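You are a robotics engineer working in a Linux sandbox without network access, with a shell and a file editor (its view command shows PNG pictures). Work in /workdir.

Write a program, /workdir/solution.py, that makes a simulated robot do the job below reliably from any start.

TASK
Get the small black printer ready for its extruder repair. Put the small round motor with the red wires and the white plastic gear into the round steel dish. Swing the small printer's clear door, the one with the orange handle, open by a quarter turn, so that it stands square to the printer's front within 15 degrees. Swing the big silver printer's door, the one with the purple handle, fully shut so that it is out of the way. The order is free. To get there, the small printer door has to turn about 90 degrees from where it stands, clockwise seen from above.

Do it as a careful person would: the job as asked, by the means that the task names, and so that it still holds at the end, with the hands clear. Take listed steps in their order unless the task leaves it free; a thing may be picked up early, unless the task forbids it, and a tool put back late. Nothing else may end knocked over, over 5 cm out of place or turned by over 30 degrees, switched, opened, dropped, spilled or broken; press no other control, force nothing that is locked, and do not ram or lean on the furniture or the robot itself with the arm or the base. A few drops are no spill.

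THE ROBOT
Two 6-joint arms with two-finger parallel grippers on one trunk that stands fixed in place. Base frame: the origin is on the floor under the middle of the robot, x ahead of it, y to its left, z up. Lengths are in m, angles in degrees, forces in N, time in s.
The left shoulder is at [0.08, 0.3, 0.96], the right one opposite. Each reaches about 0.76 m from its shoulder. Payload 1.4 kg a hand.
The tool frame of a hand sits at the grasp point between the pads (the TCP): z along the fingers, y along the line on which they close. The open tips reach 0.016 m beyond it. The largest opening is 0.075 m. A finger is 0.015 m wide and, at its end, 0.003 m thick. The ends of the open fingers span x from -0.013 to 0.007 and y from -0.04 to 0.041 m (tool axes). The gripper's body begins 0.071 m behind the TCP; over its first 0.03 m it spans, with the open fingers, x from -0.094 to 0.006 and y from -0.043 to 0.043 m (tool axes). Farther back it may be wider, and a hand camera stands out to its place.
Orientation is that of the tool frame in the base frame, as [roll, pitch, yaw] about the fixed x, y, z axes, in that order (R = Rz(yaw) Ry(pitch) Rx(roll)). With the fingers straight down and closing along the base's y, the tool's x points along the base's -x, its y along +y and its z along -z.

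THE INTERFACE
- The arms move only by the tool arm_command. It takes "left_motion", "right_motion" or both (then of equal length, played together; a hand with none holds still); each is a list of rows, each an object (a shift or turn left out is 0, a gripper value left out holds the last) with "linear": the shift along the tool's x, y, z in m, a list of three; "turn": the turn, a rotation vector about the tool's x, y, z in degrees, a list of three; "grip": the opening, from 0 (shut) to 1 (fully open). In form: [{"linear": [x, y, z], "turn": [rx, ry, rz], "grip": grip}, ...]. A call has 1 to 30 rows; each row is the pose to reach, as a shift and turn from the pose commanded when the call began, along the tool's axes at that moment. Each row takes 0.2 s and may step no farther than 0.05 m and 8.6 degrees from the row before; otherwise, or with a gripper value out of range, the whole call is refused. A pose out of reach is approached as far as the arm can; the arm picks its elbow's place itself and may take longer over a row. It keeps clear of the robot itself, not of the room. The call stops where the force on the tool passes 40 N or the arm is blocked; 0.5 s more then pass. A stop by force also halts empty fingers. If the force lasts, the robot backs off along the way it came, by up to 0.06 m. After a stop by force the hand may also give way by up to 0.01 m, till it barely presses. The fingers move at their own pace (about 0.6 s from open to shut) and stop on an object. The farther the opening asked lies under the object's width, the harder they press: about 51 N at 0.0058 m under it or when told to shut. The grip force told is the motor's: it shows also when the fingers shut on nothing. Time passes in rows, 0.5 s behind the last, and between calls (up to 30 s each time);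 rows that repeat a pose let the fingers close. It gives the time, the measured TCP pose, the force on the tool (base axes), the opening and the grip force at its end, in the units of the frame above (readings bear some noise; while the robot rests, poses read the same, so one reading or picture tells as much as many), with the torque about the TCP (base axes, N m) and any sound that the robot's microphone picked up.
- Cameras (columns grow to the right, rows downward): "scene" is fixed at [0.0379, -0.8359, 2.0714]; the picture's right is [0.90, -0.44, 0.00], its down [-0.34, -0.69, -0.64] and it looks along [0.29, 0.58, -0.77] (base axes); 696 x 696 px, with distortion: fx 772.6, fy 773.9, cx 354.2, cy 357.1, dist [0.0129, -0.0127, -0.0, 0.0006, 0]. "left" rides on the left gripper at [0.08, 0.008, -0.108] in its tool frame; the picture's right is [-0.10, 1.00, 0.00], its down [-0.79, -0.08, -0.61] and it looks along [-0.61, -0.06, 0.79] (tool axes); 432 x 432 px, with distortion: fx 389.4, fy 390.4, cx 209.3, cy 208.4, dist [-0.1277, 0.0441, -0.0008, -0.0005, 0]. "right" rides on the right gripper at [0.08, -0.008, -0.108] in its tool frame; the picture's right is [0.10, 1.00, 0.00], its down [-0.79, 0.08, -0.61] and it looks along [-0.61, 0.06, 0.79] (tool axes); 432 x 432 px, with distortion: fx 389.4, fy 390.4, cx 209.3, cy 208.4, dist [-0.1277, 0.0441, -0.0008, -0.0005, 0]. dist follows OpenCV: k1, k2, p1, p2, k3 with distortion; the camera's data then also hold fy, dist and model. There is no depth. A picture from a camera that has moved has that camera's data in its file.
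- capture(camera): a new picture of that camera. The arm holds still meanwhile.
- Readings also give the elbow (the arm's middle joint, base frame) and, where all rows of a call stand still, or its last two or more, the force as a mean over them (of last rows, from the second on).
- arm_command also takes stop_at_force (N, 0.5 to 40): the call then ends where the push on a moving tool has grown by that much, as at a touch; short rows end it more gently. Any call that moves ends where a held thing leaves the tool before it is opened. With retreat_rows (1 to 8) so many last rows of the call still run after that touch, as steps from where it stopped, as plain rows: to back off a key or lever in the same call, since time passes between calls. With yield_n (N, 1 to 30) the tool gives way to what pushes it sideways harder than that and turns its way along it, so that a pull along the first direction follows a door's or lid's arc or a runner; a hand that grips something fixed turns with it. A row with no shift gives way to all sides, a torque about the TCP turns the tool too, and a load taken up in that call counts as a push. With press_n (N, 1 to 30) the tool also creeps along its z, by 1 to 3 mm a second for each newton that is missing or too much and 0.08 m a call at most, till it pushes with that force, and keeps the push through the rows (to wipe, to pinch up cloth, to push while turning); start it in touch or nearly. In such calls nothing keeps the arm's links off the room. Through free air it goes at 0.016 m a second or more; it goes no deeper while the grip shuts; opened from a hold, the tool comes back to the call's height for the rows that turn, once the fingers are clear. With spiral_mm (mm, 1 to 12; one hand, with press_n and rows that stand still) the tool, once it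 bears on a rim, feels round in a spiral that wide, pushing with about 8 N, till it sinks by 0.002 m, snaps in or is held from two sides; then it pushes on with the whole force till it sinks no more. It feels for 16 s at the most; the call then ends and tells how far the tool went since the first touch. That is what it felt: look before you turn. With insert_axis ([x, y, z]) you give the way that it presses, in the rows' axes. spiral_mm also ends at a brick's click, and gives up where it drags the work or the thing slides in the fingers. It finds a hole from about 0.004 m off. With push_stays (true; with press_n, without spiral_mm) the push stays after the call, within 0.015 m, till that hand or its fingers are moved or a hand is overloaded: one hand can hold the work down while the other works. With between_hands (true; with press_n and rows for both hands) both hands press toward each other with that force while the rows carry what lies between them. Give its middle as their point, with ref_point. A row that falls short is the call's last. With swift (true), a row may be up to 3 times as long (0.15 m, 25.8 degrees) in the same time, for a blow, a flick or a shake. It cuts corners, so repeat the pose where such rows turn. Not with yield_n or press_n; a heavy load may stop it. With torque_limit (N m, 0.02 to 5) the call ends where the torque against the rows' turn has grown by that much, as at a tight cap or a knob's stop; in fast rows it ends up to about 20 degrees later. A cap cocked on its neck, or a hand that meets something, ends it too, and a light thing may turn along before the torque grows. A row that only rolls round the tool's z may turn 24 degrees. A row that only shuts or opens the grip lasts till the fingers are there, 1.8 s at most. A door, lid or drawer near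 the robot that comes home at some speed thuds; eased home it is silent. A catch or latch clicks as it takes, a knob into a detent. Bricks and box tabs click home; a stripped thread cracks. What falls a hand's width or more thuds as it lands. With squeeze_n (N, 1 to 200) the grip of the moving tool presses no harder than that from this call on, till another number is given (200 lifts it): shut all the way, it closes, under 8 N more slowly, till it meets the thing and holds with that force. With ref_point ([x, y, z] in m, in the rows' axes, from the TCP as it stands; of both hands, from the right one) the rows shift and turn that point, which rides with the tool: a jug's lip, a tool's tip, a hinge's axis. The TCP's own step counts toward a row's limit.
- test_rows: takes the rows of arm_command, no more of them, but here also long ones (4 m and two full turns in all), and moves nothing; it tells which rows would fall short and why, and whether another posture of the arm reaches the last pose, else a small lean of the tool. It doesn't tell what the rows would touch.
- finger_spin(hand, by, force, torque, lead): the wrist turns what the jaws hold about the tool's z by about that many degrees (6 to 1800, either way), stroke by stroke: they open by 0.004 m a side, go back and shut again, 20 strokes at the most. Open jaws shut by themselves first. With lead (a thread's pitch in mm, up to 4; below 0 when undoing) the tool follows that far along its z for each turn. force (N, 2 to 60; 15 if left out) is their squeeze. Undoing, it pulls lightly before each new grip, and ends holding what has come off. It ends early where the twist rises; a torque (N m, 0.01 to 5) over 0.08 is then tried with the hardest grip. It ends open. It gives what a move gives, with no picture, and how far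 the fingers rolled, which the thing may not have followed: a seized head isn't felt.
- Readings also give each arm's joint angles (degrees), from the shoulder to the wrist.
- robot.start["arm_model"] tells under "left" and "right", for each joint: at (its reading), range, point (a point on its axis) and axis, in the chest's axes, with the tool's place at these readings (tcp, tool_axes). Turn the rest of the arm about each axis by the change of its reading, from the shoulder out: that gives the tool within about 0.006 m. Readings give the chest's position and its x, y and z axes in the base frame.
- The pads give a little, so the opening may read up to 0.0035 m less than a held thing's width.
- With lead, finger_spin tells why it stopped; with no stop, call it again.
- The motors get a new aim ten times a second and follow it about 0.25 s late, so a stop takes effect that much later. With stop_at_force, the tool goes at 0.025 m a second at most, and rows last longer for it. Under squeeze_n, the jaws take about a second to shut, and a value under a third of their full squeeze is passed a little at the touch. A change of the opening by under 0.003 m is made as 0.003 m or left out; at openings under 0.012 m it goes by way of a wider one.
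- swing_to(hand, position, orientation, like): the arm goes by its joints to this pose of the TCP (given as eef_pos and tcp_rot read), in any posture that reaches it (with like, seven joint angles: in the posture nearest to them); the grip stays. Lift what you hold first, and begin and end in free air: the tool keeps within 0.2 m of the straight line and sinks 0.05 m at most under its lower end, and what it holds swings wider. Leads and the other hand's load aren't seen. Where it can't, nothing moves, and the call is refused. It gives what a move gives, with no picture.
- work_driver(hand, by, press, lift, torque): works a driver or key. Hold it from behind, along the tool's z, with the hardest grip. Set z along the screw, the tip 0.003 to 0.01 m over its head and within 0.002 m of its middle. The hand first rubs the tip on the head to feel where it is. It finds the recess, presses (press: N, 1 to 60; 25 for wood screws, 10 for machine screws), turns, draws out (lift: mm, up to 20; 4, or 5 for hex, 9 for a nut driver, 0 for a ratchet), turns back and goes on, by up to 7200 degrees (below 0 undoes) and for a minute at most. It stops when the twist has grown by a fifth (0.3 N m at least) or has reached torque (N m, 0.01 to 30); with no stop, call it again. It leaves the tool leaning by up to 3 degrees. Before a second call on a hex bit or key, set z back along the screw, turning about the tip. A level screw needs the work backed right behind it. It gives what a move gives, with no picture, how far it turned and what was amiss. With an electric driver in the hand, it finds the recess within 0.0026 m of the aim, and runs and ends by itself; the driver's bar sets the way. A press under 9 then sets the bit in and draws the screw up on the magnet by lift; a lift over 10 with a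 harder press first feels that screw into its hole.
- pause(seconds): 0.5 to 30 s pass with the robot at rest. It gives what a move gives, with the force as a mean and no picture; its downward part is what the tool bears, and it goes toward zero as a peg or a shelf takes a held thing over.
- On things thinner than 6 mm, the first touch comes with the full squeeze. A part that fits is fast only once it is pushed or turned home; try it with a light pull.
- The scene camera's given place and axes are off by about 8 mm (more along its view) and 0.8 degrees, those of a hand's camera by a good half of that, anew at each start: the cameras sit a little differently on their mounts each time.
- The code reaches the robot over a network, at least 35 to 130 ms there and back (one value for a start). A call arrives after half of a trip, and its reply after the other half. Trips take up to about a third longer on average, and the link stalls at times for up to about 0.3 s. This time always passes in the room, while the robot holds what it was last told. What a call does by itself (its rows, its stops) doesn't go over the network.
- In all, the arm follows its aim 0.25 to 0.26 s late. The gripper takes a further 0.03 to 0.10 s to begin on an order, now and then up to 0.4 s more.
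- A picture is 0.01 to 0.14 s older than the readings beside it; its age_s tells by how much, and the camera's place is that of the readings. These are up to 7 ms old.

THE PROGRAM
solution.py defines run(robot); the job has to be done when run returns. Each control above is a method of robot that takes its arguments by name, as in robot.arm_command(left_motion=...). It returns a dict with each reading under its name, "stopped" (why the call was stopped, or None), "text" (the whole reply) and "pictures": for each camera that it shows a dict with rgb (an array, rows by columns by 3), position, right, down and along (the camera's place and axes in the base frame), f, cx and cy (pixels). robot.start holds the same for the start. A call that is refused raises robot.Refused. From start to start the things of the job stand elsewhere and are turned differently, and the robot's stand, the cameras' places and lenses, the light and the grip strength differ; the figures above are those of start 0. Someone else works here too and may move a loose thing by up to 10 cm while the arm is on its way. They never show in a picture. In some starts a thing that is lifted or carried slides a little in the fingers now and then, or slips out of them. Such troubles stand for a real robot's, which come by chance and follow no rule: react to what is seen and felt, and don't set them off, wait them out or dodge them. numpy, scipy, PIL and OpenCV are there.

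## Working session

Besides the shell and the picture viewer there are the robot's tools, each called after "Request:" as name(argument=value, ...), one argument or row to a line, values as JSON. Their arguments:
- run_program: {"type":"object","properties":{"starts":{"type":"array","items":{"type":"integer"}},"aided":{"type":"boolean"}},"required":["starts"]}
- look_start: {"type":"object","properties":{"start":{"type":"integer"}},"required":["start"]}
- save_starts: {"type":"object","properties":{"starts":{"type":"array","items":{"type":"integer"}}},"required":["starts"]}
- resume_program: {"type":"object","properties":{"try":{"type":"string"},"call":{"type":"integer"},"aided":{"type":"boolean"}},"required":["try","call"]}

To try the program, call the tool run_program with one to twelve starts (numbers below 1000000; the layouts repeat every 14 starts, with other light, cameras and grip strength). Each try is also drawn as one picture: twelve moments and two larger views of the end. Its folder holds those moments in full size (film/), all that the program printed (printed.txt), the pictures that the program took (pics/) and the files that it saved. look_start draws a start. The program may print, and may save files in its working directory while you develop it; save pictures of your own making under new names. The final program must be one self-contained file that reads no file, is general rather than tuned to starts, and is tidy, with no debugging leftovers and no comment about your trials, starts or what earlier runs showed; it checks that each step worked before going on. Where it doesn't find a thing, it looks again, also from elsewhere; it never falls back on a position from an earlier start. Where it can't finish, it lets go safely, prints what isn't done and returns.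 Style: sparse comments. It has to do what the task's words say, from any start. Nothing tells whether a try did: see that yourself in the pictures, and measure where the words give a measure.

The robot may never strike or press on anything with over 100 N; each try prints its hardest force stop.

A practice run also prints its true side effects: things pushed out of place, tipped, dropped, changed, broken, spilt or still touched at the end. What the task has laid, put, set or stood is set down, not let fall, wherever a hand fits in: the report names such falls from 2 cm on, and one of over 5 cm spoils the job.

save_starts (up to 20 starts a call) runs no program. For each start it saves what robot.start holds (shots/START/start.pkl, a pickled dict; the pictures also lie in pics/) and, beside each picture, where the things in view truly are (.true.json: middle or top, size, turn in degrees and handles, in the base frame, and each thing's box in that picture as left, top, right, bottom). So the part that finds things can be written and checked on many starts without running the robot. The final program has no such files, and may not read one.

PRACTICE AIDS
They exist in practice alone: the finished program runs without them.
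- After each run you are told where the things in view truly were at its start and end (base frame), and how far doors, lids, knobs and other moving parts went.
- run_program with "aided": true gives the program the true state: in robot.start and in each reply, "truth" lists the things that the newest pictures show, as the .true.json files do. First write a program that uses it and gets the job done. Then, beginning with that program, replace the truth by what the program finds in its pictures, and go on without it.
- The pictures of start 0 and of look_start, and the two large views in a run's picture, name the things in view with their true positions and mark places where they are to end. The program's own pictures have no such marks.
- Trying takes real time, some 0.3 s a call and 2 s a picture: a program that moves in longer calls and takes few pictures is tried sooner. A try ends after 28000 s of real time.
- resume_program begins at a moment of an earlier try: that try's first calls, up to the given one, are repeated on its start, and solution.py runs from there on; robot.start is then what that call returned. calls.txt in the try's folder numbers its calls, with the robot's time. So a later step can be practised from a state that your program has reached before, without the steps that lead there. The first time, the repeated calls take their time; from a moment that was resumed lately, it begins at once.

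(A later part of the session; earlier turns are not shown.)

View /workdir/tmp/m0.png

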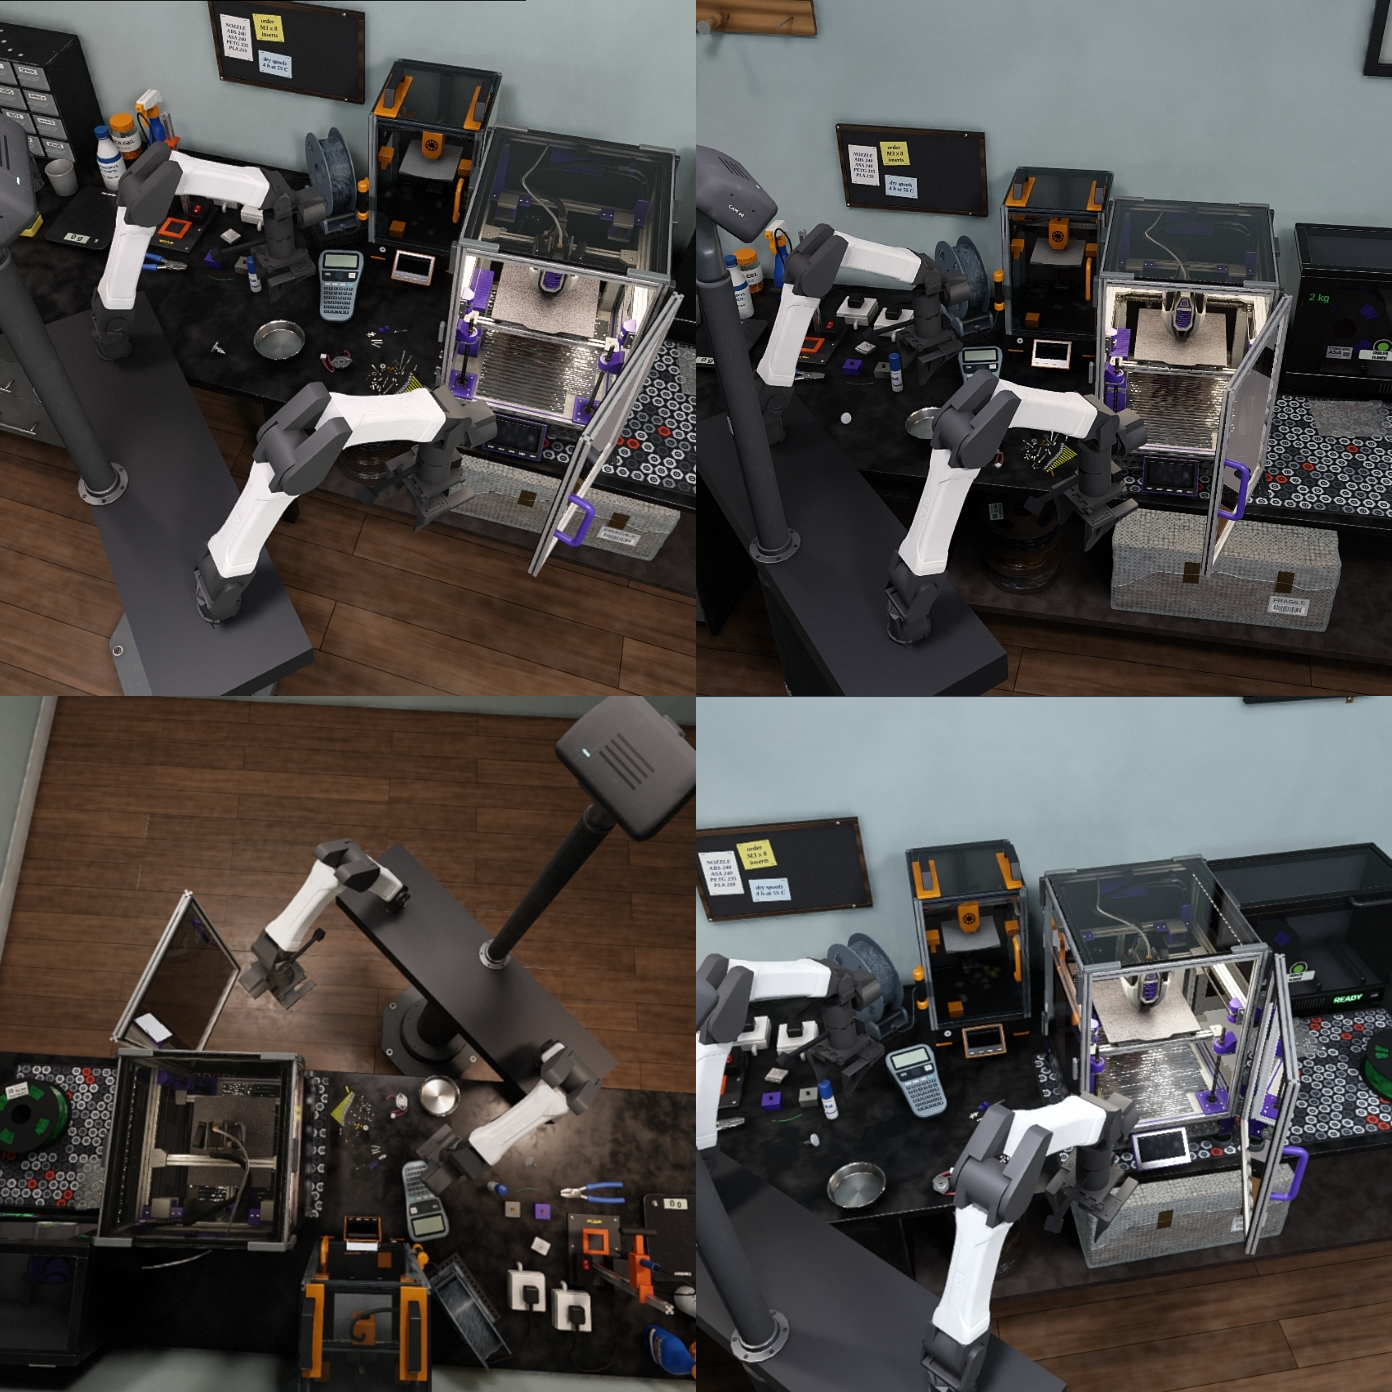

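View /workdir/tmp/m1.png

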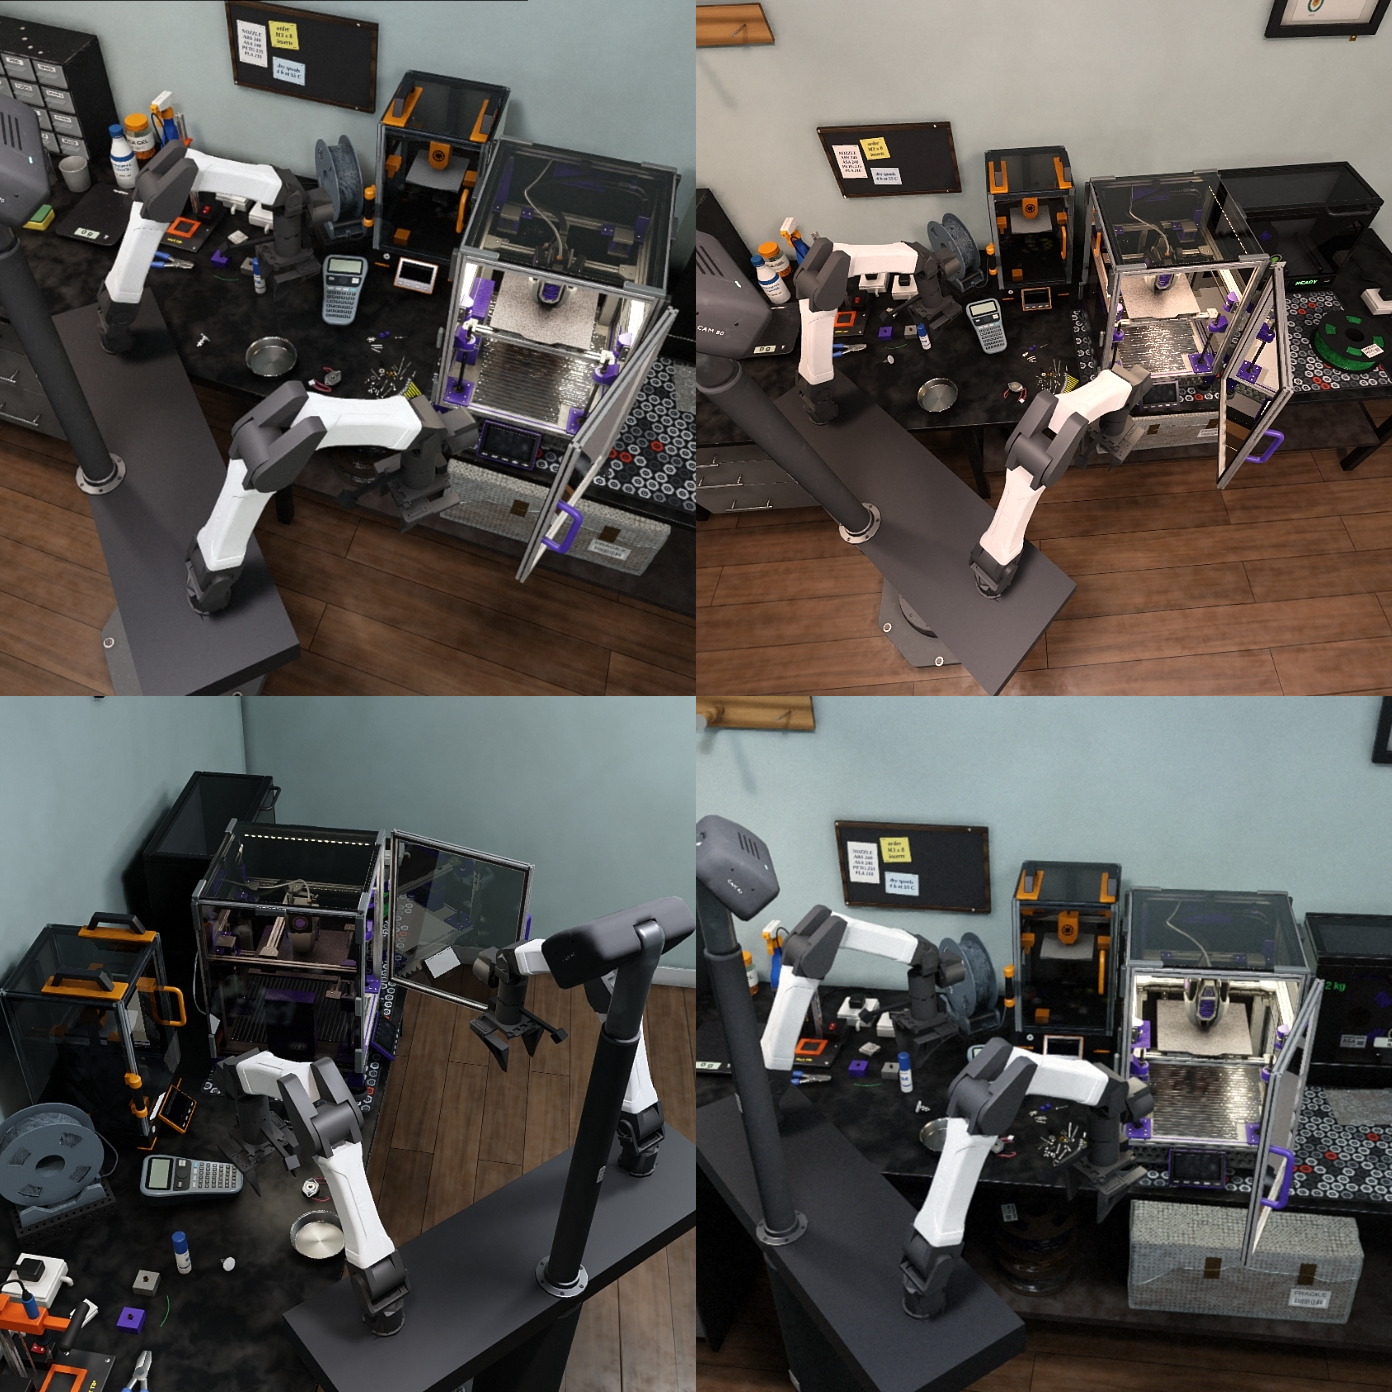

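View /workdir/tmp/m2.png

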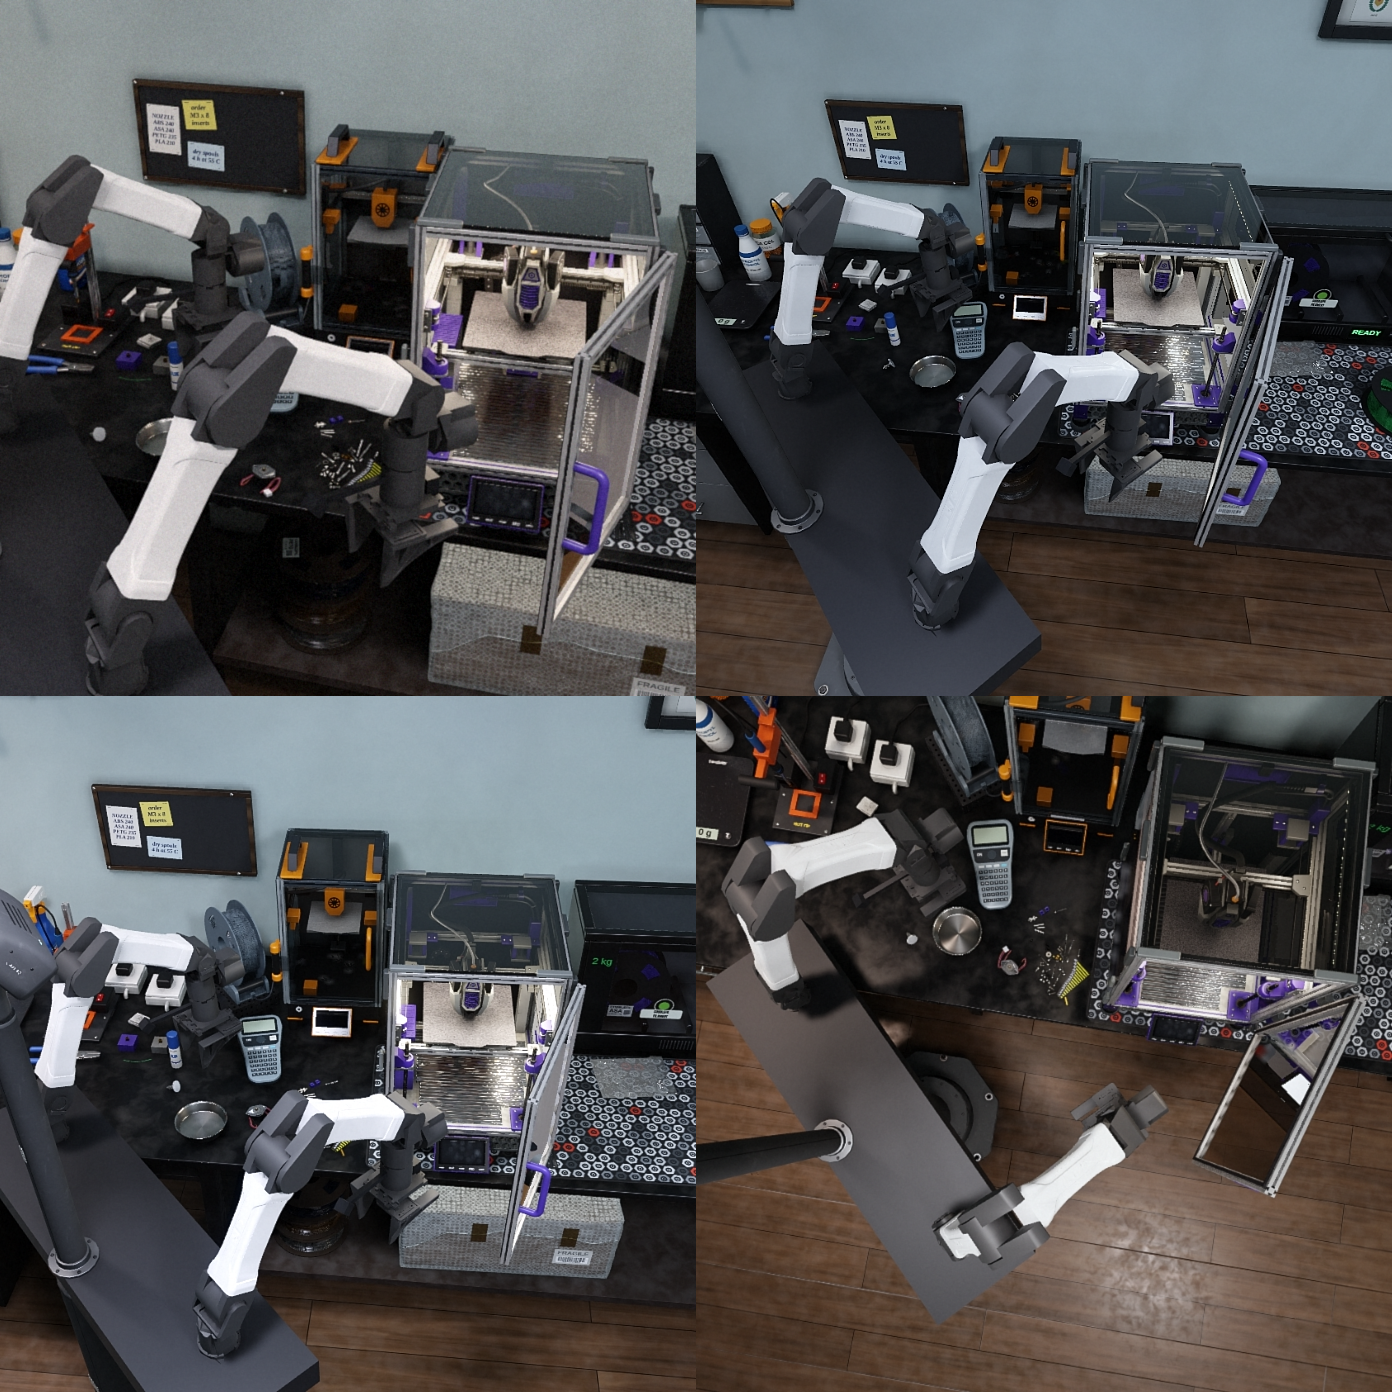

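View /workdir/tmp/m3.png

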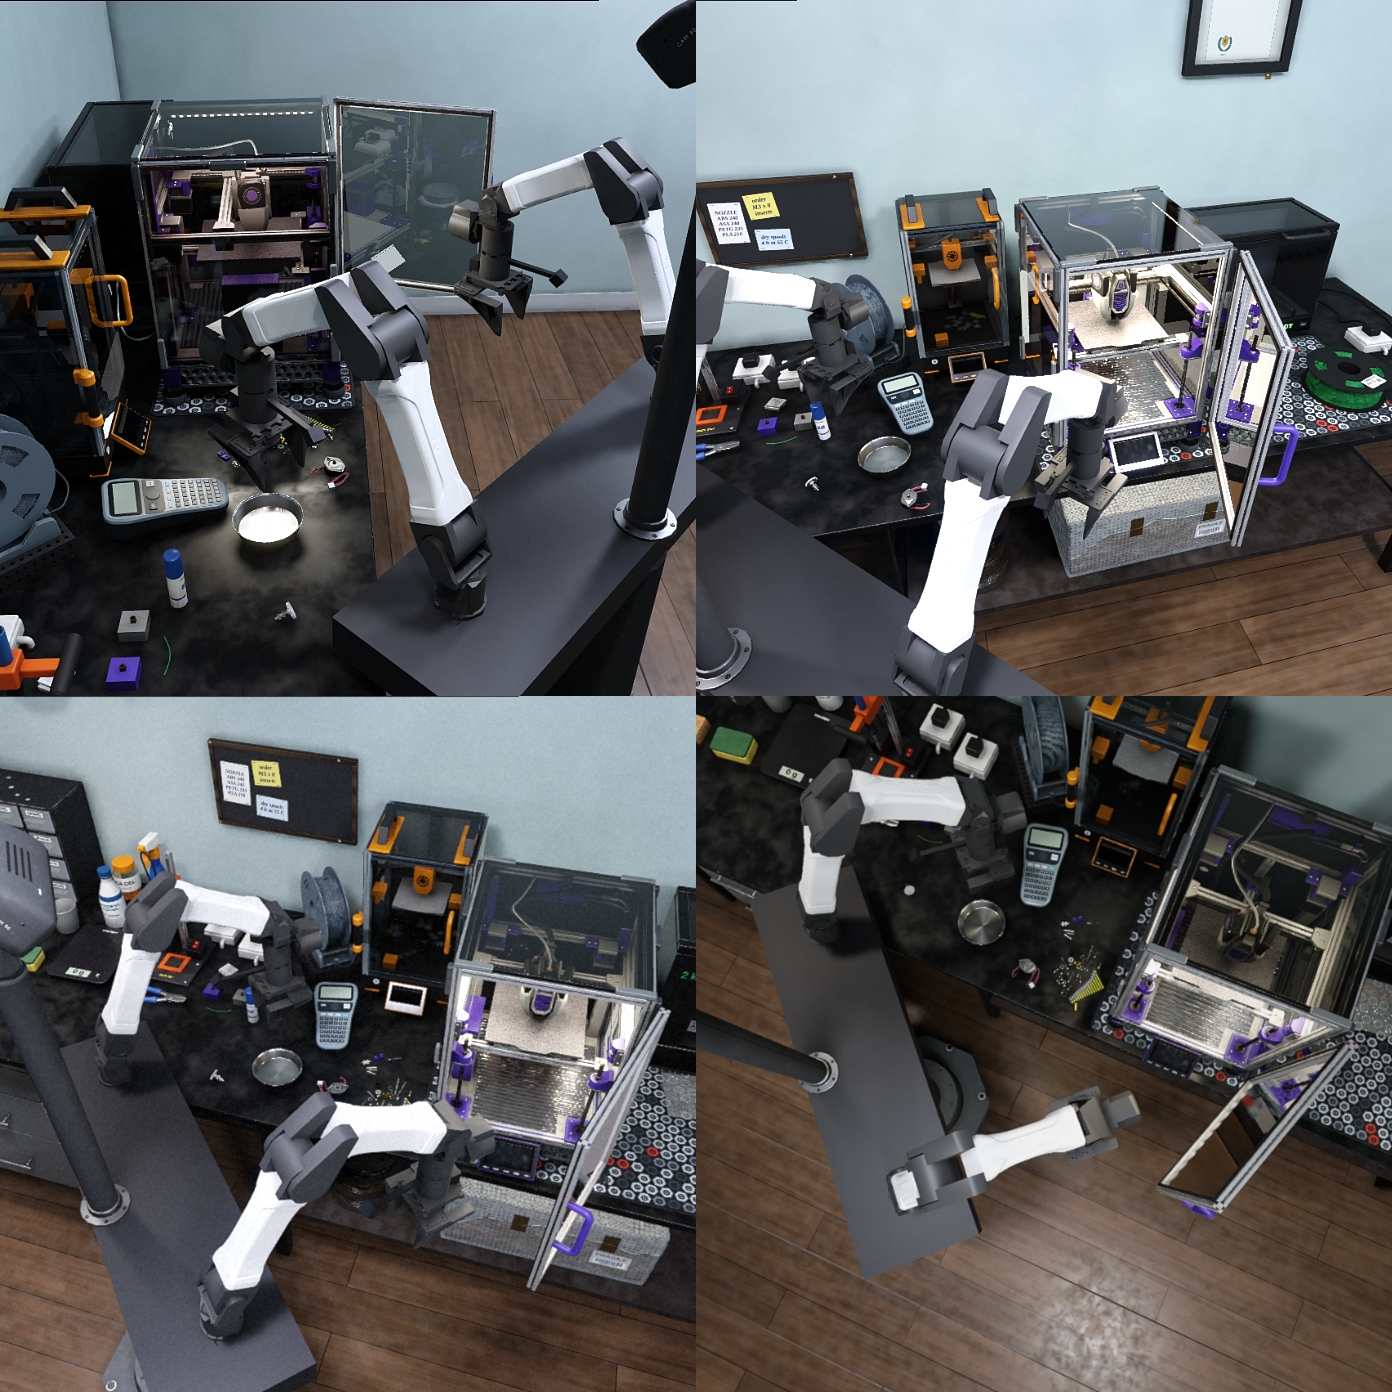

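```bash
cd /workdir; python3 -c "
from PIL import Image
im=Image.new('RGB',(432*4,432*3))
for i in range(12):
    im.paste(Image.open(f'shots/{i}/pics/000_left.png'),((i%4)*432,(i//4)*432))
im.save(f'tmp/l.png')
"; python3 - <<'E'
import pickle
for s in range(20):
    d=pickle.load(open(f'/workdir/shots/{s}/start.pkl','rb'))
    p=d['pictures']['left']
    print(s,d['left_eef_pos'],d['left_tcp_rot'],p['position'],p['along'],p['f'],p['cx'],p['cy'],p['dist'][:2],p['rgb'].shape)
E
```

```text
0 [0.3974, 0.2976, 0.885] [-179.6, 0.1, 179.4] [0.3182 0.3072 0.9929] [ 0.6109 -0.0718 -0.7885] 389.4 209.3 208.4 [-0.1277  0.0441] (432, 432, 3)
1 [0.3976, 0.2997, 0.8845] [179.7, 0.1, 179.5] [0.3172 0.308  0.9925] [ 0.6095 -0.0593 -0.7906] 389.4 209.3 208.4 [-0.1277  0.0441] (432, 432, 3)
2 [0.3968, 0.2998, 0.8852] [179.6, -0.1, 179.5] [0.3171 0.307  0.9936] [ 0.6079 -0.0609 -0.7917] 389.4 209.3 208.4 [-0.1277  0.0441] (432, 432, 3)
3 [0.398, 0.3003, 0.8848] [179.9, 0.3, 179.8] [0.3175 0.3086 0.9925] [ 0.6137 -0.0617 -0.7871] 389.4 209.3 208.4 [-0.1277  0.0441] (432, 432, 3)
4 [0.3984, 0.3009, 0.8864] [-179.6, 0.4, -180.0] [0.3181 0.3096 0.9937] [ 0.6149 -0.0658 -0.7859] 389.4 209.3 208.4 [-0.1277  0.0441] (432, 432, 3)
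5 [0.3974, 0.3002, 0.8854] [179.4, 0.2, 179.5] [0.3171 0.308  0.9936] [ 0.6111 -0.0579 -0.7895] 389.4 209.3 208.4 [-0.1277  0.0441] (432, 432, 3)
6 [0.3988, 0.3012, 0.8848] [-179.6, 0.4, -179.9] [0.3188 0.3098 0.9922] [ 0.615  -0.0657 -0.7858] 389.4 209.3 208.4 [-0.1277  0.0441] (432, 432, 3)
7 [0.3979, 0.3005, 0.8851] [179.6, 0.2, 179.6] [0.3181 0.3076 0.9929] [ 0.6117 -0.0572 -0.789 ] 389.4 209.3 208.4 [-0.1277  0.0441] (432, 432, 3)
8 [0.3984, 0.3017, 0.886] [179.7, 0.4, 179.8] [0.3182 0.3095 0.9936] [ 0.6149 -0.0564 -0.7866] 389.4 209.3 208.4 [-0.1277  0.0441] (432, 432, 3)
9 [0.3968, 0.3004, 0.8864] [179.7, -0.1, 179.7] [0.3173 0.3078 0.9947] [ 0.6083 -0.0585 -0.7916] 389.4 209.3 208.4 [-0.1277  0.0441] (432, 432, 3)
10 [0.3964, 0.2976, 0.8862] [-179.5, -0.2, 179.5] [0.3164 0.3075 0.9946] [ 0.6063 -0.0729 -0.7919] 389.4 209.3 208.4 [-0.1277  0.0441] (432, 432, 3)
11 [0.3935, 0.3024, 0.8882] [179.7, -0.8, 180.0] [0.3152 0.3091 0.9977] [ 0.5967 -0.0567 -0.8005] 389.4 209.3 208.4 [-0.1277  0.0441] (432, 432, 3)
12 [0.3972, 0.3, 0.8851] [179.5, 0.0, 179.4] [0.3175 0.3083 0.9936] [ 0.6086 -0.0595 -0.7912] 389.4 209.3 208.4 [-0.1277  0.0441] (432, 432, 3)
13 [0.398, 0.2975, 0.8856] [-179.7, 0.2, 179.4] [0.3173 0.3066 0.9933] [ 0.6124 -0.07   -0.7875] 389.4 209.3 208.4 [-0.1277  0.0441] (432, 432, 3)
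14 [0.3976, 0.3007, 0.885] [-179.7, 0.2, 179.9] [0.3172 0.3098 0.993 ] [ 0.6105 -0.0654 -0.7893] 389.4 209.3 208.4 [-0.1277  0.0441] (432, 432, 3)
15 [0.3978, 0.302, 0.8853] [179.7, 0.3, 180.0] [0.3177 0.3102 0.9932] [ 0.6143 -0.0574 -0.7871] 389.4 209.3 208.4 [-0.1277  0.0441] (432, 432, 3)
16 [0.3967, 0.302, 0.8854] [179.6, 0.0, 179.9] [0.3165 0.3097 0.9939] [ 0.6099 -0.0561 -0.7904] 389.4 209.3 208.4 [-0.1277  0.0441] (432, 432, 3)
17 [0.3983, 0.3021, 0.8855] [179.6, 0.4, 179.9] [0.3175 0.31   0.9933] [ 0.6153 -0.056  -0.7863] 389.4 209.3 208.4 [-0.1277  0.0441] (432, 432, 3)
18 [0.3989, 0.3014, 0.8849] [-179.7, 0.4, 180.0] [0.3178 0.3099 0.9925] [ 0.6151 -0.0625 -0.786 ] 389.4 209.3 208.4 [-0.1277  0.0441] (432, 432, 3)
19 [0.3972, 0.3021, 0.8857] [179.6, 0.1, 179.8] [0.3174 0.3094 0.9937] [ 0.6103 -0.0559 -0.7902] 389.4 209.3 208.4 [-0.1277  0.0441] (432, 432, 3)
```

View /workdir/tmp/l.png

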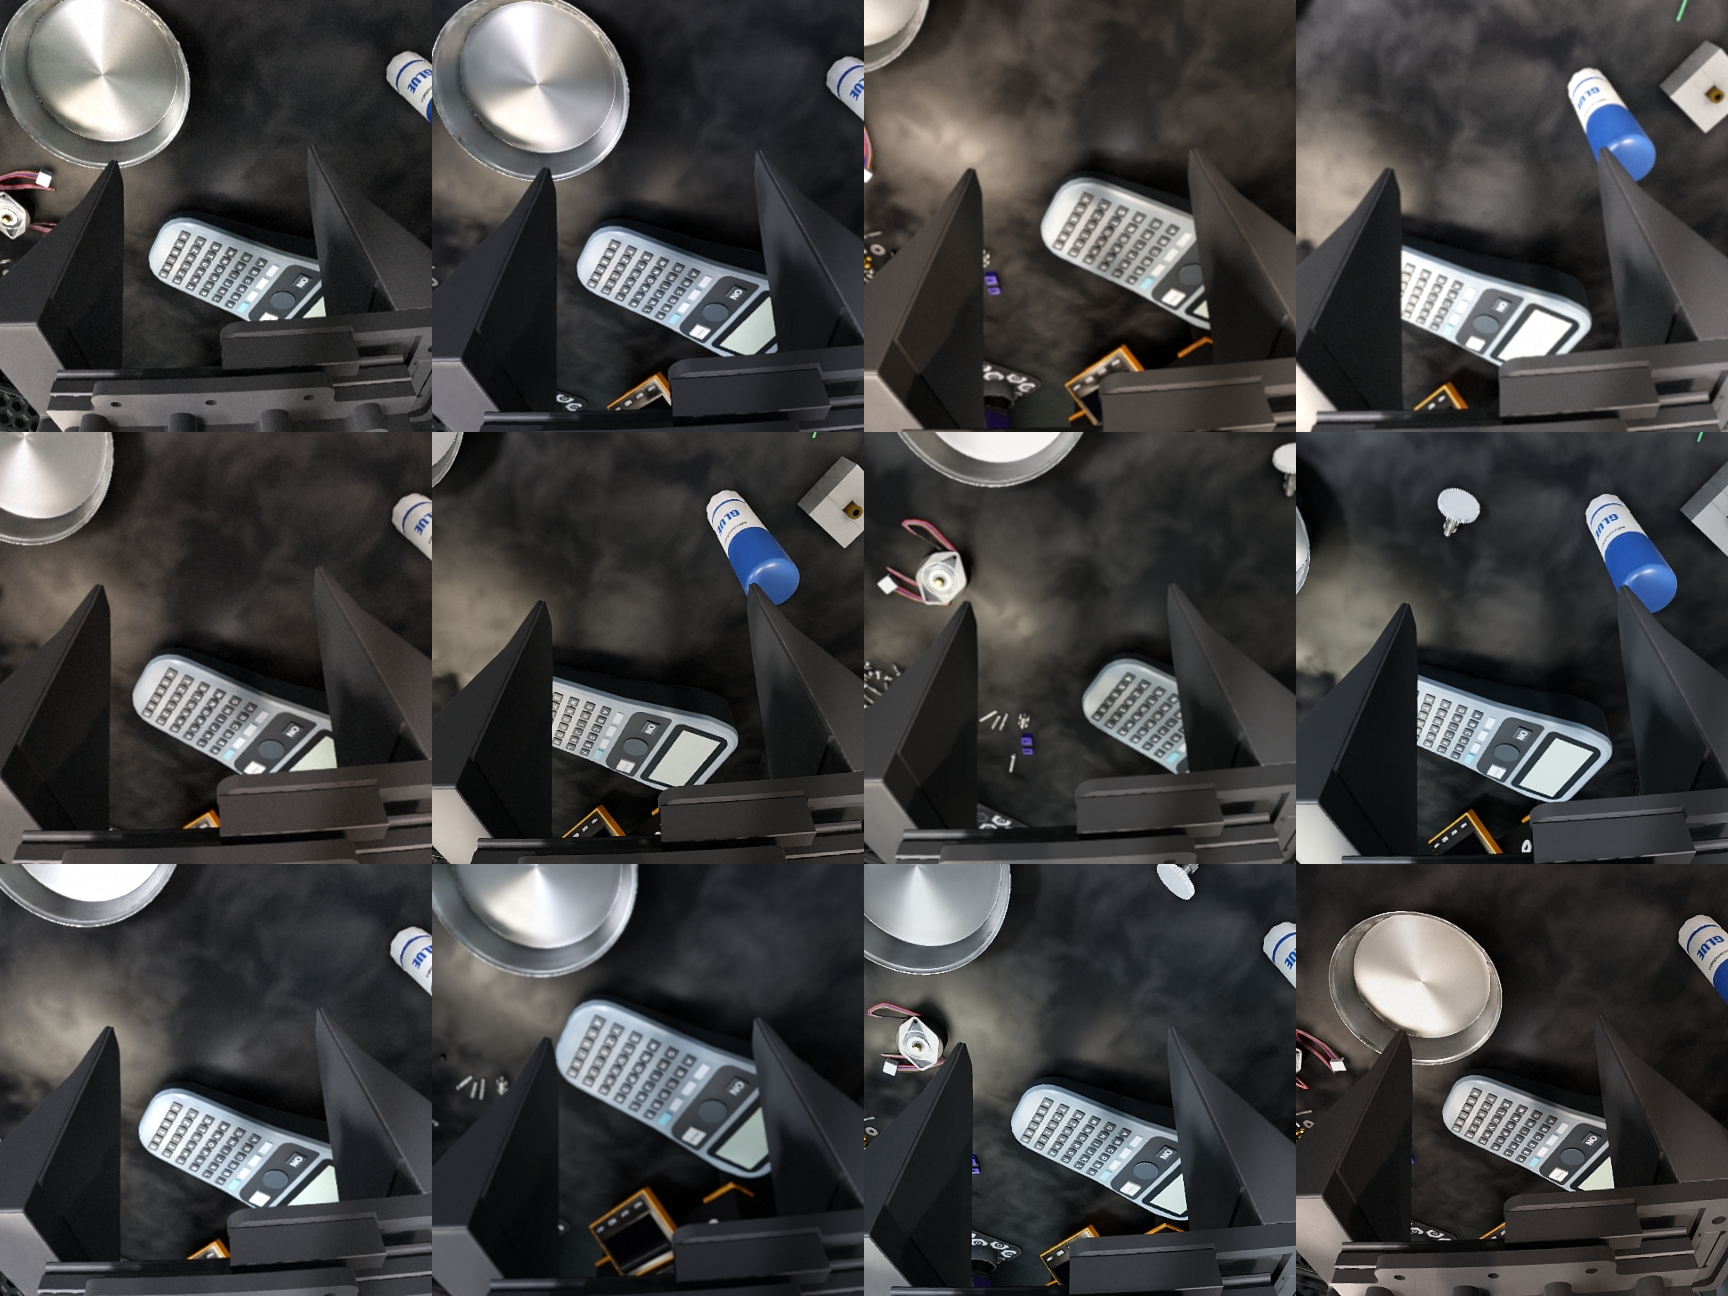

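```bash
cd /workdir; mkdir -p dev; cat > dev/kin.py <<'E'
import numpy as np, pickle
from scipy.spatial.transform import Rotation as Rot
from scipy.optimize import least_squares
def load(s): return pickle.load(open(f'/workdir/shots/{s}/start.pkl','rb'))
class Kin:
    def __init__(s,start,hand):
        m=start['arm_model'][hand]
        s.at=np.array(m['at']); s.rng=np.array(m['range']); s.pt=np.array(m['point'])+start['chest position']; s.ax=np.array(m['axis'])
        s.tcp=np.array(m['tcp'])+start['chest position']; s.R=np.array(m['tool_axes']).T
        s.idx=[0,1,3,4,5,6]
    def fk(s,q,pts=False):
        R=np.eye(3); t=np.zeros(3); P=[]
        for i in s.idx:
            P.append(R@s.pt[i]+t)
            Ri=Rot.from_rotvec(s.ax[i]/np.linalg.norm(s.ax[i])*np.radians(q[i]-s.at[i])).as_matrix()
            t=t+R@(s.pt[i]-Ri@s.pt[i]); R=R@Ri
        if pts: return R@s.tcp+t,R@s.R,P
        return R@s.tcp+t,R@s.R
    def ik(s,p,R,q0=None):
        q0=s.at.copy() if q0 is None else np.array(q0,float)
        def f(x):
            q=q0.copy(); q[s.idx]=x
            a,B=s.fk(q)
            return np.r_[a-p,0.2*Rot.from_matrix(B@R.T).as_rotvec()]
        lo,hi=s.rng[s.idx].T
        r=least_squares(f,np.clip(q0[s.idx],lo+.1,hi-.1),bounds=(lo,hi),x_scale=50,xtol=1e-10,ftol=1e-12,gtol=1e-12)
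        q=q0.copy(); q[s.idx]=r.x
        return q,np.linalg.norm(r.fun)
def aim(yaw,down,roll=0):
    "tool z at heading yaw, 'down' degrees under the horizon; roll 0 keeps the camera underneath"
    base=np.array([[0,0,1],[0,1,0],[-1,0,0]],float)
    return Rot.from_euler('ZY',[yaw,down],degrees=True).as_matrix()@base@Rot.from_euler('z',roll,degrees=True).as_matrix()
E
cat > tmp/reach.py <<'E'
import sys; sys.path.insert(0,'/workdir/dev')
from kin import *
np.set_printoptions(precision=1,suppress=True,linewidth=150)
st=load(0); L=Kin(st,'left'); Rr=Kin(st,'right')
print(aim(0,90))
for p in [(0.803,0.13,1.013),(0.803,0.201,1.013),(0.803,0.272,1.013)]:
    for down in (-10,0,10,20,30):
        out=[]
        for yaw in (-30,-20,-10,0,10,20,30):
            q,e=L.ik(np.array(p),aim(yaw,down))
            out.append(f'{yaw}:{e*1000:.0f}/el{q[3]:.0f}')
        print(p,down,out)
q,e=L.ik(np.array([0.803,0.201,1.013]),aim(0,0)); print(q,np.array(L.fk(q,True)[2]).round(3).tolist())
E
python3 tmp/reach.py
```

```text
[[-1.  0.  0.]
 [ 0.  1.  0.]
 [-0.  0. -1.]]
(0.803, 0.13, 1.013) -10 ['-30:0/el31', '-20:0/el40', '-10:0/el42', '0:0/el36', '10:2/el14', '20:17/el14', '30:35/el14']
(0.803, 0.13, 1.013) 0 ['-30:4/el14', '-20:0/el27', '-10:0/el29', '0:0/el14', '10:10/el14', '20:23/el14', '30:39/el14']
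(0.803, 0.13, 1.013) 10 ['-30:19/el14', '-20:14/el14', '-10:13/el14', '0:16/el14', '10:24/el14', '20:36/el14', '30:50/el14']
(0.803, 0.13, 1.013) 20 ['-30:39/el14', '-20:34/el14', '-10:33/el14', '0:36/el14', '10:43/el14', '20:53/el14', '30:66/el14']
(0.803, 0.13, 1.013) 30 ['-30:61/el14', '-20:57/el14', '-10:56/el14', '0:59/el14', '10:64/el14', '20:72/el14', '30:83/el14']
(0.803, 0.201, 1.013) -10 ['-30:0/el38', '-20:0/el48', '-10:0/el51', '0:0/el50', '10:0/el44', '20:0/el26', '30:14/el14']
(0.803, 0.201, 1.013) 0 ['-30:0/el23', '-20:0/el39', '-10:0/el43', '0:0/el42', '10:0/el34', '20:5/el14', '30:20/el14']
(0.803, 0.201, 1.013) 10 ['-30:14/el14', '-20:6/el14', '-10:3/el14', '0:4/el14', '10:10/el14', '20:20/el14', '30:33/el14']
(0.803, 0.201, 1.013) 20 ['-30:34/el14', '-20:27/el14', '-10:24/el14', '0:25/el14', '10:30/el14', '20:38/el14', '30:50/el14']
(0.803, 0.201, 1.013) 30 ['-30:55/el14', '-20:50/el14', '-10:47/el14', '0:48/el14', '10:52/el14', '20:59/el14', '30:69/el14']
(0.803, 0.272, 1.013) -10 ['-30:0/el35', '-20:0/el48', '-10:0/el54', '0:0/el55', '10:0/el52', '20:0/el44', '30:0/el19']
(0.803, 0.272, 1.013) 0 ['-30:0/el14', '-20:0/el40', '-10:0/el47', '0:0/el48', '10:0/el45', '20:0/el34', '30:7/el14']
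(0.803, 0.272, 1.013) 10 ['-30:16/el14', '-20:5/el14', '-10:0/el21', '0:0/el25', '10:1/el14', '20:9/el14', '30:21/el14']
(0.803, 0.272, 1.013) 20 ['-30:34/el14', '-20:26/el14', '-10:21/el14', '0:20/el14', '10:22/el14', '20:29/el14', '30:39/el14']
(0.803, 0.272, 1.013) 30 ['-30:55/el14', '-20:48/el14', '-10:44/el14', '0:43/el14', '10:45/el14', '20:51/el14', '30:59/el14']
[  9.7  65.    0.   42.  -17.1  99.7   0. ] [[0.06, 0.3, 0.919], [0.08, 0.297, 0.96], [0.316, 0.256, 1.072], [0.564, 0.213, 1.057], [0.637, 0.201, 1.096], [0.672, 0.201, 1.057]]
```

```bash
cd /workdir; cat > dev/base.py <<'E'
import numpy as np, pickle, cv2
from scipy.spatial.transform import Rotation as Rot
np.set_printoptions(precision=4,suppress=True,linewidth=170)
def aim(yaw,down,roll=0):
    base=np.array([[0,0,1],[0,1,0],[-1,0,0]],float)
    return Rot.from_euler('ZY',[yaw,down],degrees=True).as_matrix()@base@Rot.from_euler('z',roll,degrees=True).as_matrix()
class Arm:
    def __init__(s,robot,hand):
        s.robot,s.hand=robot,hand; s.take(robot.start); s.shots=[]
    def take(s,r):
        s.r=r
        if s.hand+'_eef_pos' in r:
            s.p=np.array(r[s.hand+'_eef_pos']); s.R=Rot.from_euler('xyz',r[s.hand+'_tcp_rot'],degrees=True).as_matrix()
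            s.gap=r[s.hand+'_finger_gap']; s.F=np.array(r[s.hand+'_contact_force']); s.q=np.array(r[s.hand+'_joint angles'])
        return r
    def rows(s,poses,grip=None,step=0.04,turn=7.5):
        out=[]; p0,R0=s.p,s.R
        for p,R in poses:
            p=np.array(p,float); R=R0 if R is None else R
            w=Rot.from_matrix(R0.T@R).as_rotvec()
            n=max(1,int(np.ceil(max(np.linalg.norm(p-p0)/step,np.degrees(np.linalg.norm(w))/turn))))
            for k in range(1,n+1):
                Rk=R0@Rot.from_rotvec(w*k/n).as_matrix()
                row={'linear':(s.R.T@(p0+(p-p0)*k/n-s.p)).tolist(),'turn':Rot.from_matrix(s.R.T@Rk).as_rotvec(degrees=True).tolist()}
                if grip is not None: row['grip']=grip
                out.append(row)
            p0,R0=p,R
        return out
    def path(s,poses,grip=None,step=0.04,turn=7.5,**kw):
        rows=s.rows(poses,grip,step,turn)
        r=s.take(s.robot.arm_command(**{s.hand+'_motion':rows},**kw))
        p,R=poses[-1]
        print(s.hand,'t',r['t'],'n',len(rows),'to',np.array(p),'err',(s.p-p)*1000,'rot',None if R is None else Rot.from_matrix(s.R@R.T).as_rotvec(degrees=True).round(1),'F',s.F,'gap',s.gap,'q',s.q,r['stopped'])
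        return r
    def go(s,p,R=None,**kw): return s.path([(p,R)],**kw)
    def snap(s,tag,cam=None):
        r=s.robot.capture(camera=cam or s.hand)
        pickle.dump(r,open(f'cap_{tag}.pkl','wb'))
        return r
E
cat > dev/t1.py <<'E'
def run(robot):
    T={t['name']:t for t in robot.start['truth']}
    L=Arm(robot,'left'); R=Arm(robot,'right')
    h=np.array(T['small printer door']['handles'][0]); hb=np.array(T['big printer door']['handles'][0])
    r=L.go([0.40,0.3,1.0],aim(0,90)); print(r['text'],r.keys(),list(r.get('pictures',{})))
    r=L.snap('a0'); print(r['text'],r.keys())
    L.go([0.45,0.26,1.02],aim(15,45)); L.snap('a1')
    L.go(h+[-0.2,0.0,0.0],aim(0,20)); L.snap('a2')
    L.go(h+[-0.12,0.0,0.02],aim(0,0)); L.snap('a3')
    L.go(h+[-0.06,0.0,0.0],aim(0,0)); L.snap('a4'); L.snap('s4','scene')
    R.go([0.33,-0.42,1.0],aim(-10,50)); R.snap('b0')
    R.go([0.36,-0.55,1.03],aim(0,35)); R.snap('b1')
    R.go(hb+[-0.13,-0.07,0.0],aim(25,15)); R.snap('b2'); R.snap('s5','scene')
E
cat dev/base.py dev/t1.py > solution.py
```

```text
(no output)
```

Request:
run_program(
  starts=[0],
  aided=true,
)

```text
start 0: the program ran to its end; ended at 13 s after 18 calls; force stops 0; side effects: none; picture: runs/002_start0/film.png
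truly, at the start (base frame, m): small round motor middle [0.483, 0.139, 0.76], turned -37.0 degrees; steel parts dish middle [0.39, 0.231, 0.766], turned 140.0 degrees; white gear middle [0.267, 0.283, 0.757], turned -53.0 degrees; small printer door middle [0.762, 0.281, 1.002], turned to 0.0 degrees (shut 0.0, open 115.0); big printer door middle [0.682, -0.415, 1.038], turned to 70.0 degrees (shut 0.0, open 160.0); glue stick middle [0.414, 0.428, 0.798], turned -45.0 degrees; label maker power button middle [0.569, 0.354, 0.79], slid to -0.0 (shut 0.0, open 0.002); label maker middle [0.582, 0.322, 0.775], turned -31.0 degrees; printed block middle [0.417, 0.502, 0.76], turned -45.0 degrees; label maker print button middle [0.617, 0.325, 0.79], slid to -0.0 (shut 0.0, open 0.002); filament end middle [0.349, 0.498, 0.752], turned -37.0 degrees; steel drive gear middle [0.586, 0.171, 0.754], turned -15.0 degrees; printer print button middle [0.64, -0.223, 0.796], slid to -0.0 (shut 0.0, open 0.002); printer heat button middle [0.654, -0.237, 0.796], slid to -0.0 (shut 0.0, open 0.002); purple spacer middle [0.62, 0.17, 0.753], turned -3.0 degrees; printer home button middle [0.669, -0.251, 0.796], slid to -0.0 (shut 0.0, open 0.002)
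truly, at the end (base frame, m): small round motor middle [0.483, 0.139, 0.76], turned -37.0 degrees; steel parts dish middle [0.39, 0.231, 0.766], turned 140.0 degrees; white gear middle [0.267, 0.283, 0.757], turned -53.0 degrees; small printer door middle [0.762, 0.281, 1.002], turned to 0.0 degrees (shut 0.0, open 115.0); big printer door middle [0.682, -0.415, 1.038], turned to 70.0 degrees (shut 0.0, open 160.0); small build plate middle [0.838, 0.362, 1.014], turned -43.0 degrees; small printer's head hose middle [0.806, 0.357, 1.118]; small print head middle [0.843, 0.368, 1.059], slid to 0.0 (shut -0.045, open 0.045); air filter lid middle [0.726, -0.01, 0.994], turned to -0.0 degrees (shut 0.0, open 45.0); small print bed middle [0.85, 0.376, 1.003], slid to -0.0 (shut -0.1, open 0.004); small printer light button middle [0.757, 0.23, 0.791], slid to -0.0 (shut 0.0, open 0.002); small gantry middle [0.863, 0.389, 1.072], slid to -0.0 (shut -0.04, open 0.04); threaded rod middle [0.917, 0.011, 0.948], turned to -0.0 degrees (shut 0.0, open 360.0); small printer's threaded rod middle [0.894, 0.422, 0.957], turned to -0.0 degrees (shut 0.0, open 360.0); gantry middle [0.845, -0.066, 1.091], slid to -0.0 (shut -0.075, open 0.055); label maker print button middle [0.617, 0.325, 0.79], slid to -0.0 (shut 0.0, open 0.002)
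truly, parts that move: small printer door turns from 0 (shut) to 115 (open) degrees: 0 at the start, 0 to 0 on the way, 0 at the end; big printer door turns from 0 (shut) to 160 (open) degrees: 70 at the start, 70 to 70 on the way, 70 at the end; label maker power button slides from 0 (shut) to 2 (open) mm: -0 at the start, -0 to -0 on the way, -0 at the end; label maker print button slides from 0 (shut) to 2 (open) mm: -0 at the start, -0 to -0 on the way, -0 at the end; printer print button slides from 0 (shut) to 2 (open) mm: -0 at the start, -0 to -0 on the way, -0 at the end; printer heat button slides from 0 (shut) to 2 (open) mm: -0 at the start, -0 to -0 on the way, -0 at the end; printer home button slides from 0 (shut) to 2 (open) mm: -0 at the start, -0 to -0 on the way, -0 at the end; printer bed button slides from 0 (shut) to 2 (open) mm: -0 at the start, -0 to -0 on the way, -0 at the end
-1.5 -1. ] rot [-0.3  0.3 -0.3] F [-2.2 -0.6 -3.2] gap 0.075 q [ 0.1 25.7  0.  68.7 85.9 89.7 -0.2] None
t: 1.2
left_eef_pos: [0.3979, 0.2985, 0.999]
left_tcp_rot: [-179.7, -0.3, 179.7]
left_contact_force: [-2.2, -0.6, -3.2]
left_ft_torque: [-0.02, -0.05, 0.0]
left_finger_gap: 0.075
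left_grip_force: 0.1
left_joint angles: [0.1, 25.7, 0.0, 68.7, 85.9, 89.7, -0.2]
left_elbow: [0.195, 0.3002, 1.198]
right_eef_pos: [0.3986, -0.3021, 0.8845]
right_tcp_rot: [-179.6, 0.4, -179.8]
right_contact_force: [-0.5, -1.1, 0.0]
right_ft_torque: [0.02, -0.01, 0.01]
right_finger_gap: 0.075
right_grip_force: 0.0
right_joint angles: [-0.1, 26.8, 0.0, 93.2, 59.6, 90.3, -0.3]
right_elbow: [0.1991, -0.2999, 1.196]
left joints allow a turn about the tool's z of: [120.0, -120.0]
chest position: [-0.0001, -0.0001, 0.9601]
chest axes: [[1.0, 0.0, 0.0], [0.0, 1.0, 0.0], [0.0, 0.0, 1.0]] dict_keys(['stopped', 'text', 't', 'left_eef_pos', 'left_tcp_rot', 'left_contact_force', 'left_ft_torque', 'left_finger_gap', 'left_grip_force', 'left_joint angles', 'left_elbow', 'right_eef_pos', 'right_tcp_rot', 'right_contact_force', 'right_ft_torque', 'right_finger_gap', 'right_grip_force', 'right_joint angles', 'right_elbow', "left joints allow a turn about the tool's z of", 'chest position', 'chest axes', 'truth', 'pictures']) []
taken dict_keys(['stopped', 'text', 'taken', 'truth', 'pictures'])
left t 3.3 n 7 to [0.45 0.26 1.02] err [ 1.6  2.7 -0.8] rot [0.3 0.5 0. ] F [ 4.2 -0.9  1.9] gap 0.075 q [ 11.1  -1.2   0.  105.   34.9 108.3  19. ] None
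left t 5.1 n 5 to [0.603 0.201 1.013] err [-4.5  3.   4.5] rot [-0.3 -0.2  0.8] F [-4.1  1.4  0.1] gap 0.075 q [ 13.8  17.    0.  103.2  -9.9 103.6   5.3] None
left t 6.4 n 3 to [0.683 0.201 1.033] err [ 0.7 -4.5  2.4] rot [-0.2 -0.2 -0.5] F [-9.9  1.3  0.5] gap 0.075 q [ 12.6  33.2   0.   94.7 -38.1 102.    0.2] None
left t 7.5 n 2 to [0.743 0.201 1.013] err [ 2.  -0.7  5.8] rot [ 0.  -1.3  0. ] F [-10.    2.    0.7] gap 0.075 q [ 10.9  47.4   0.   75.1 -33.8 101.   -0.3] None
right t 9.5 n 6 to [ 0.33 -0.42  1.  ] err [ 0.2 -0.4 -0.8] rot [0.2 0.5 0.1] F [ 2.5 -1.7  3.1] gap 0.075 q [-28.5 -20.1   0.  122.5  39.6  78.3 -14.4] None
right t 10.9 n 4 to [ 0.36 -0.55  1.03] err [-2.1  3.6 -1.5] rot [ 0.2 -0.1 -0.1] F [-0.9  4.4 -2. ] gap 0.075 q [-52.9  -2.4   0.  108.1  33.5  49.1 -36.8] None
right t 12.7 n 5 to [ 0.436 -0.59   1.043] err [ 1.9 -0.4  3.7] rot [-0.6 -0.2 -0. ] F [-0.8  8.5 -3.2] gap 0.075 q [-55.5  26.1   0.   78.   43.8  17.9 -57.4] None
```

```bash
cd /workdir; ls runs/002_start0 runs/002_start0/pics; cat runs/002_start0/calls.txt | cut -c1-150 | head; cat > dev/mont.py <<'E'
import sys
from PIL import Image, ImageDraw
def mont(files,out,cols=4,size=432,rot=False):
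    rows=(len(files)+cols-1)//cols
    im=Image.new('RGB',(cols*size,rows*size))
    for i,f in enumerate(files):
        a=Image.open(f).convert('RGB').resize((size,size),Image.LANCZOS)
        if rot: a=a.rotate(180)
        ImageDraw.Draw(a).text((3,3),'/'.join(f.split('/')[-3::2]),fill=(255,255,0))
        im.paste(a,((i%cols)*size,(i//cols)*size))
    im.save(out)
if __name__=='__main__':
    mont(sys.argv[4:],sys.argv[1],int(sys.argv[2]),abs(int(sys.argv[3])),int(sys.argv[3])<0)
E
python3 dev/mont.py tmp/a.png 4 -432 $(ls runs/002_start0/pics/*left.png runs/002_start0/pics/*right.png | grep -v 000_)
```

```text
runs/002_start0:
calls.txt
cap_a0.pkl
cap_a1.pkl
cap_a2.pkl
cap_a3.pkl
cap_a4.pkl
cap_b0.pkl
cap_b1.pkl
cap_b2.pkl
cap_s4.pkl
cap_s5.pkl
film
film.png
pics
printed.txt
solution.py

runs/002_start0/pics:
000_left.json
000_left.png
000_right.json
000_right.png
000_scene.json
000_scene.png
002_left.json
002_left.png
004_left.json
004_left.png
007_left.json
007_left.png
009_left.json
009_left.png
011_left.json
011_left.png
012_scene.json
012_scene.png
014_right.json
014_right.png
016_right.json
016_right.png
019_right.json
019_right.png
020_scene.json
020_scene.png
1 1.2 s arm_command
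2 1.3 s capture
3 3.3 s arm_command
4 3.4 s capture
5 5.1 s arm_command
6 5.2 s capture
7 6.4 s arm_command
8 6.5 s capture
9 7.5 s arm_command
10 7.5 s capture
```

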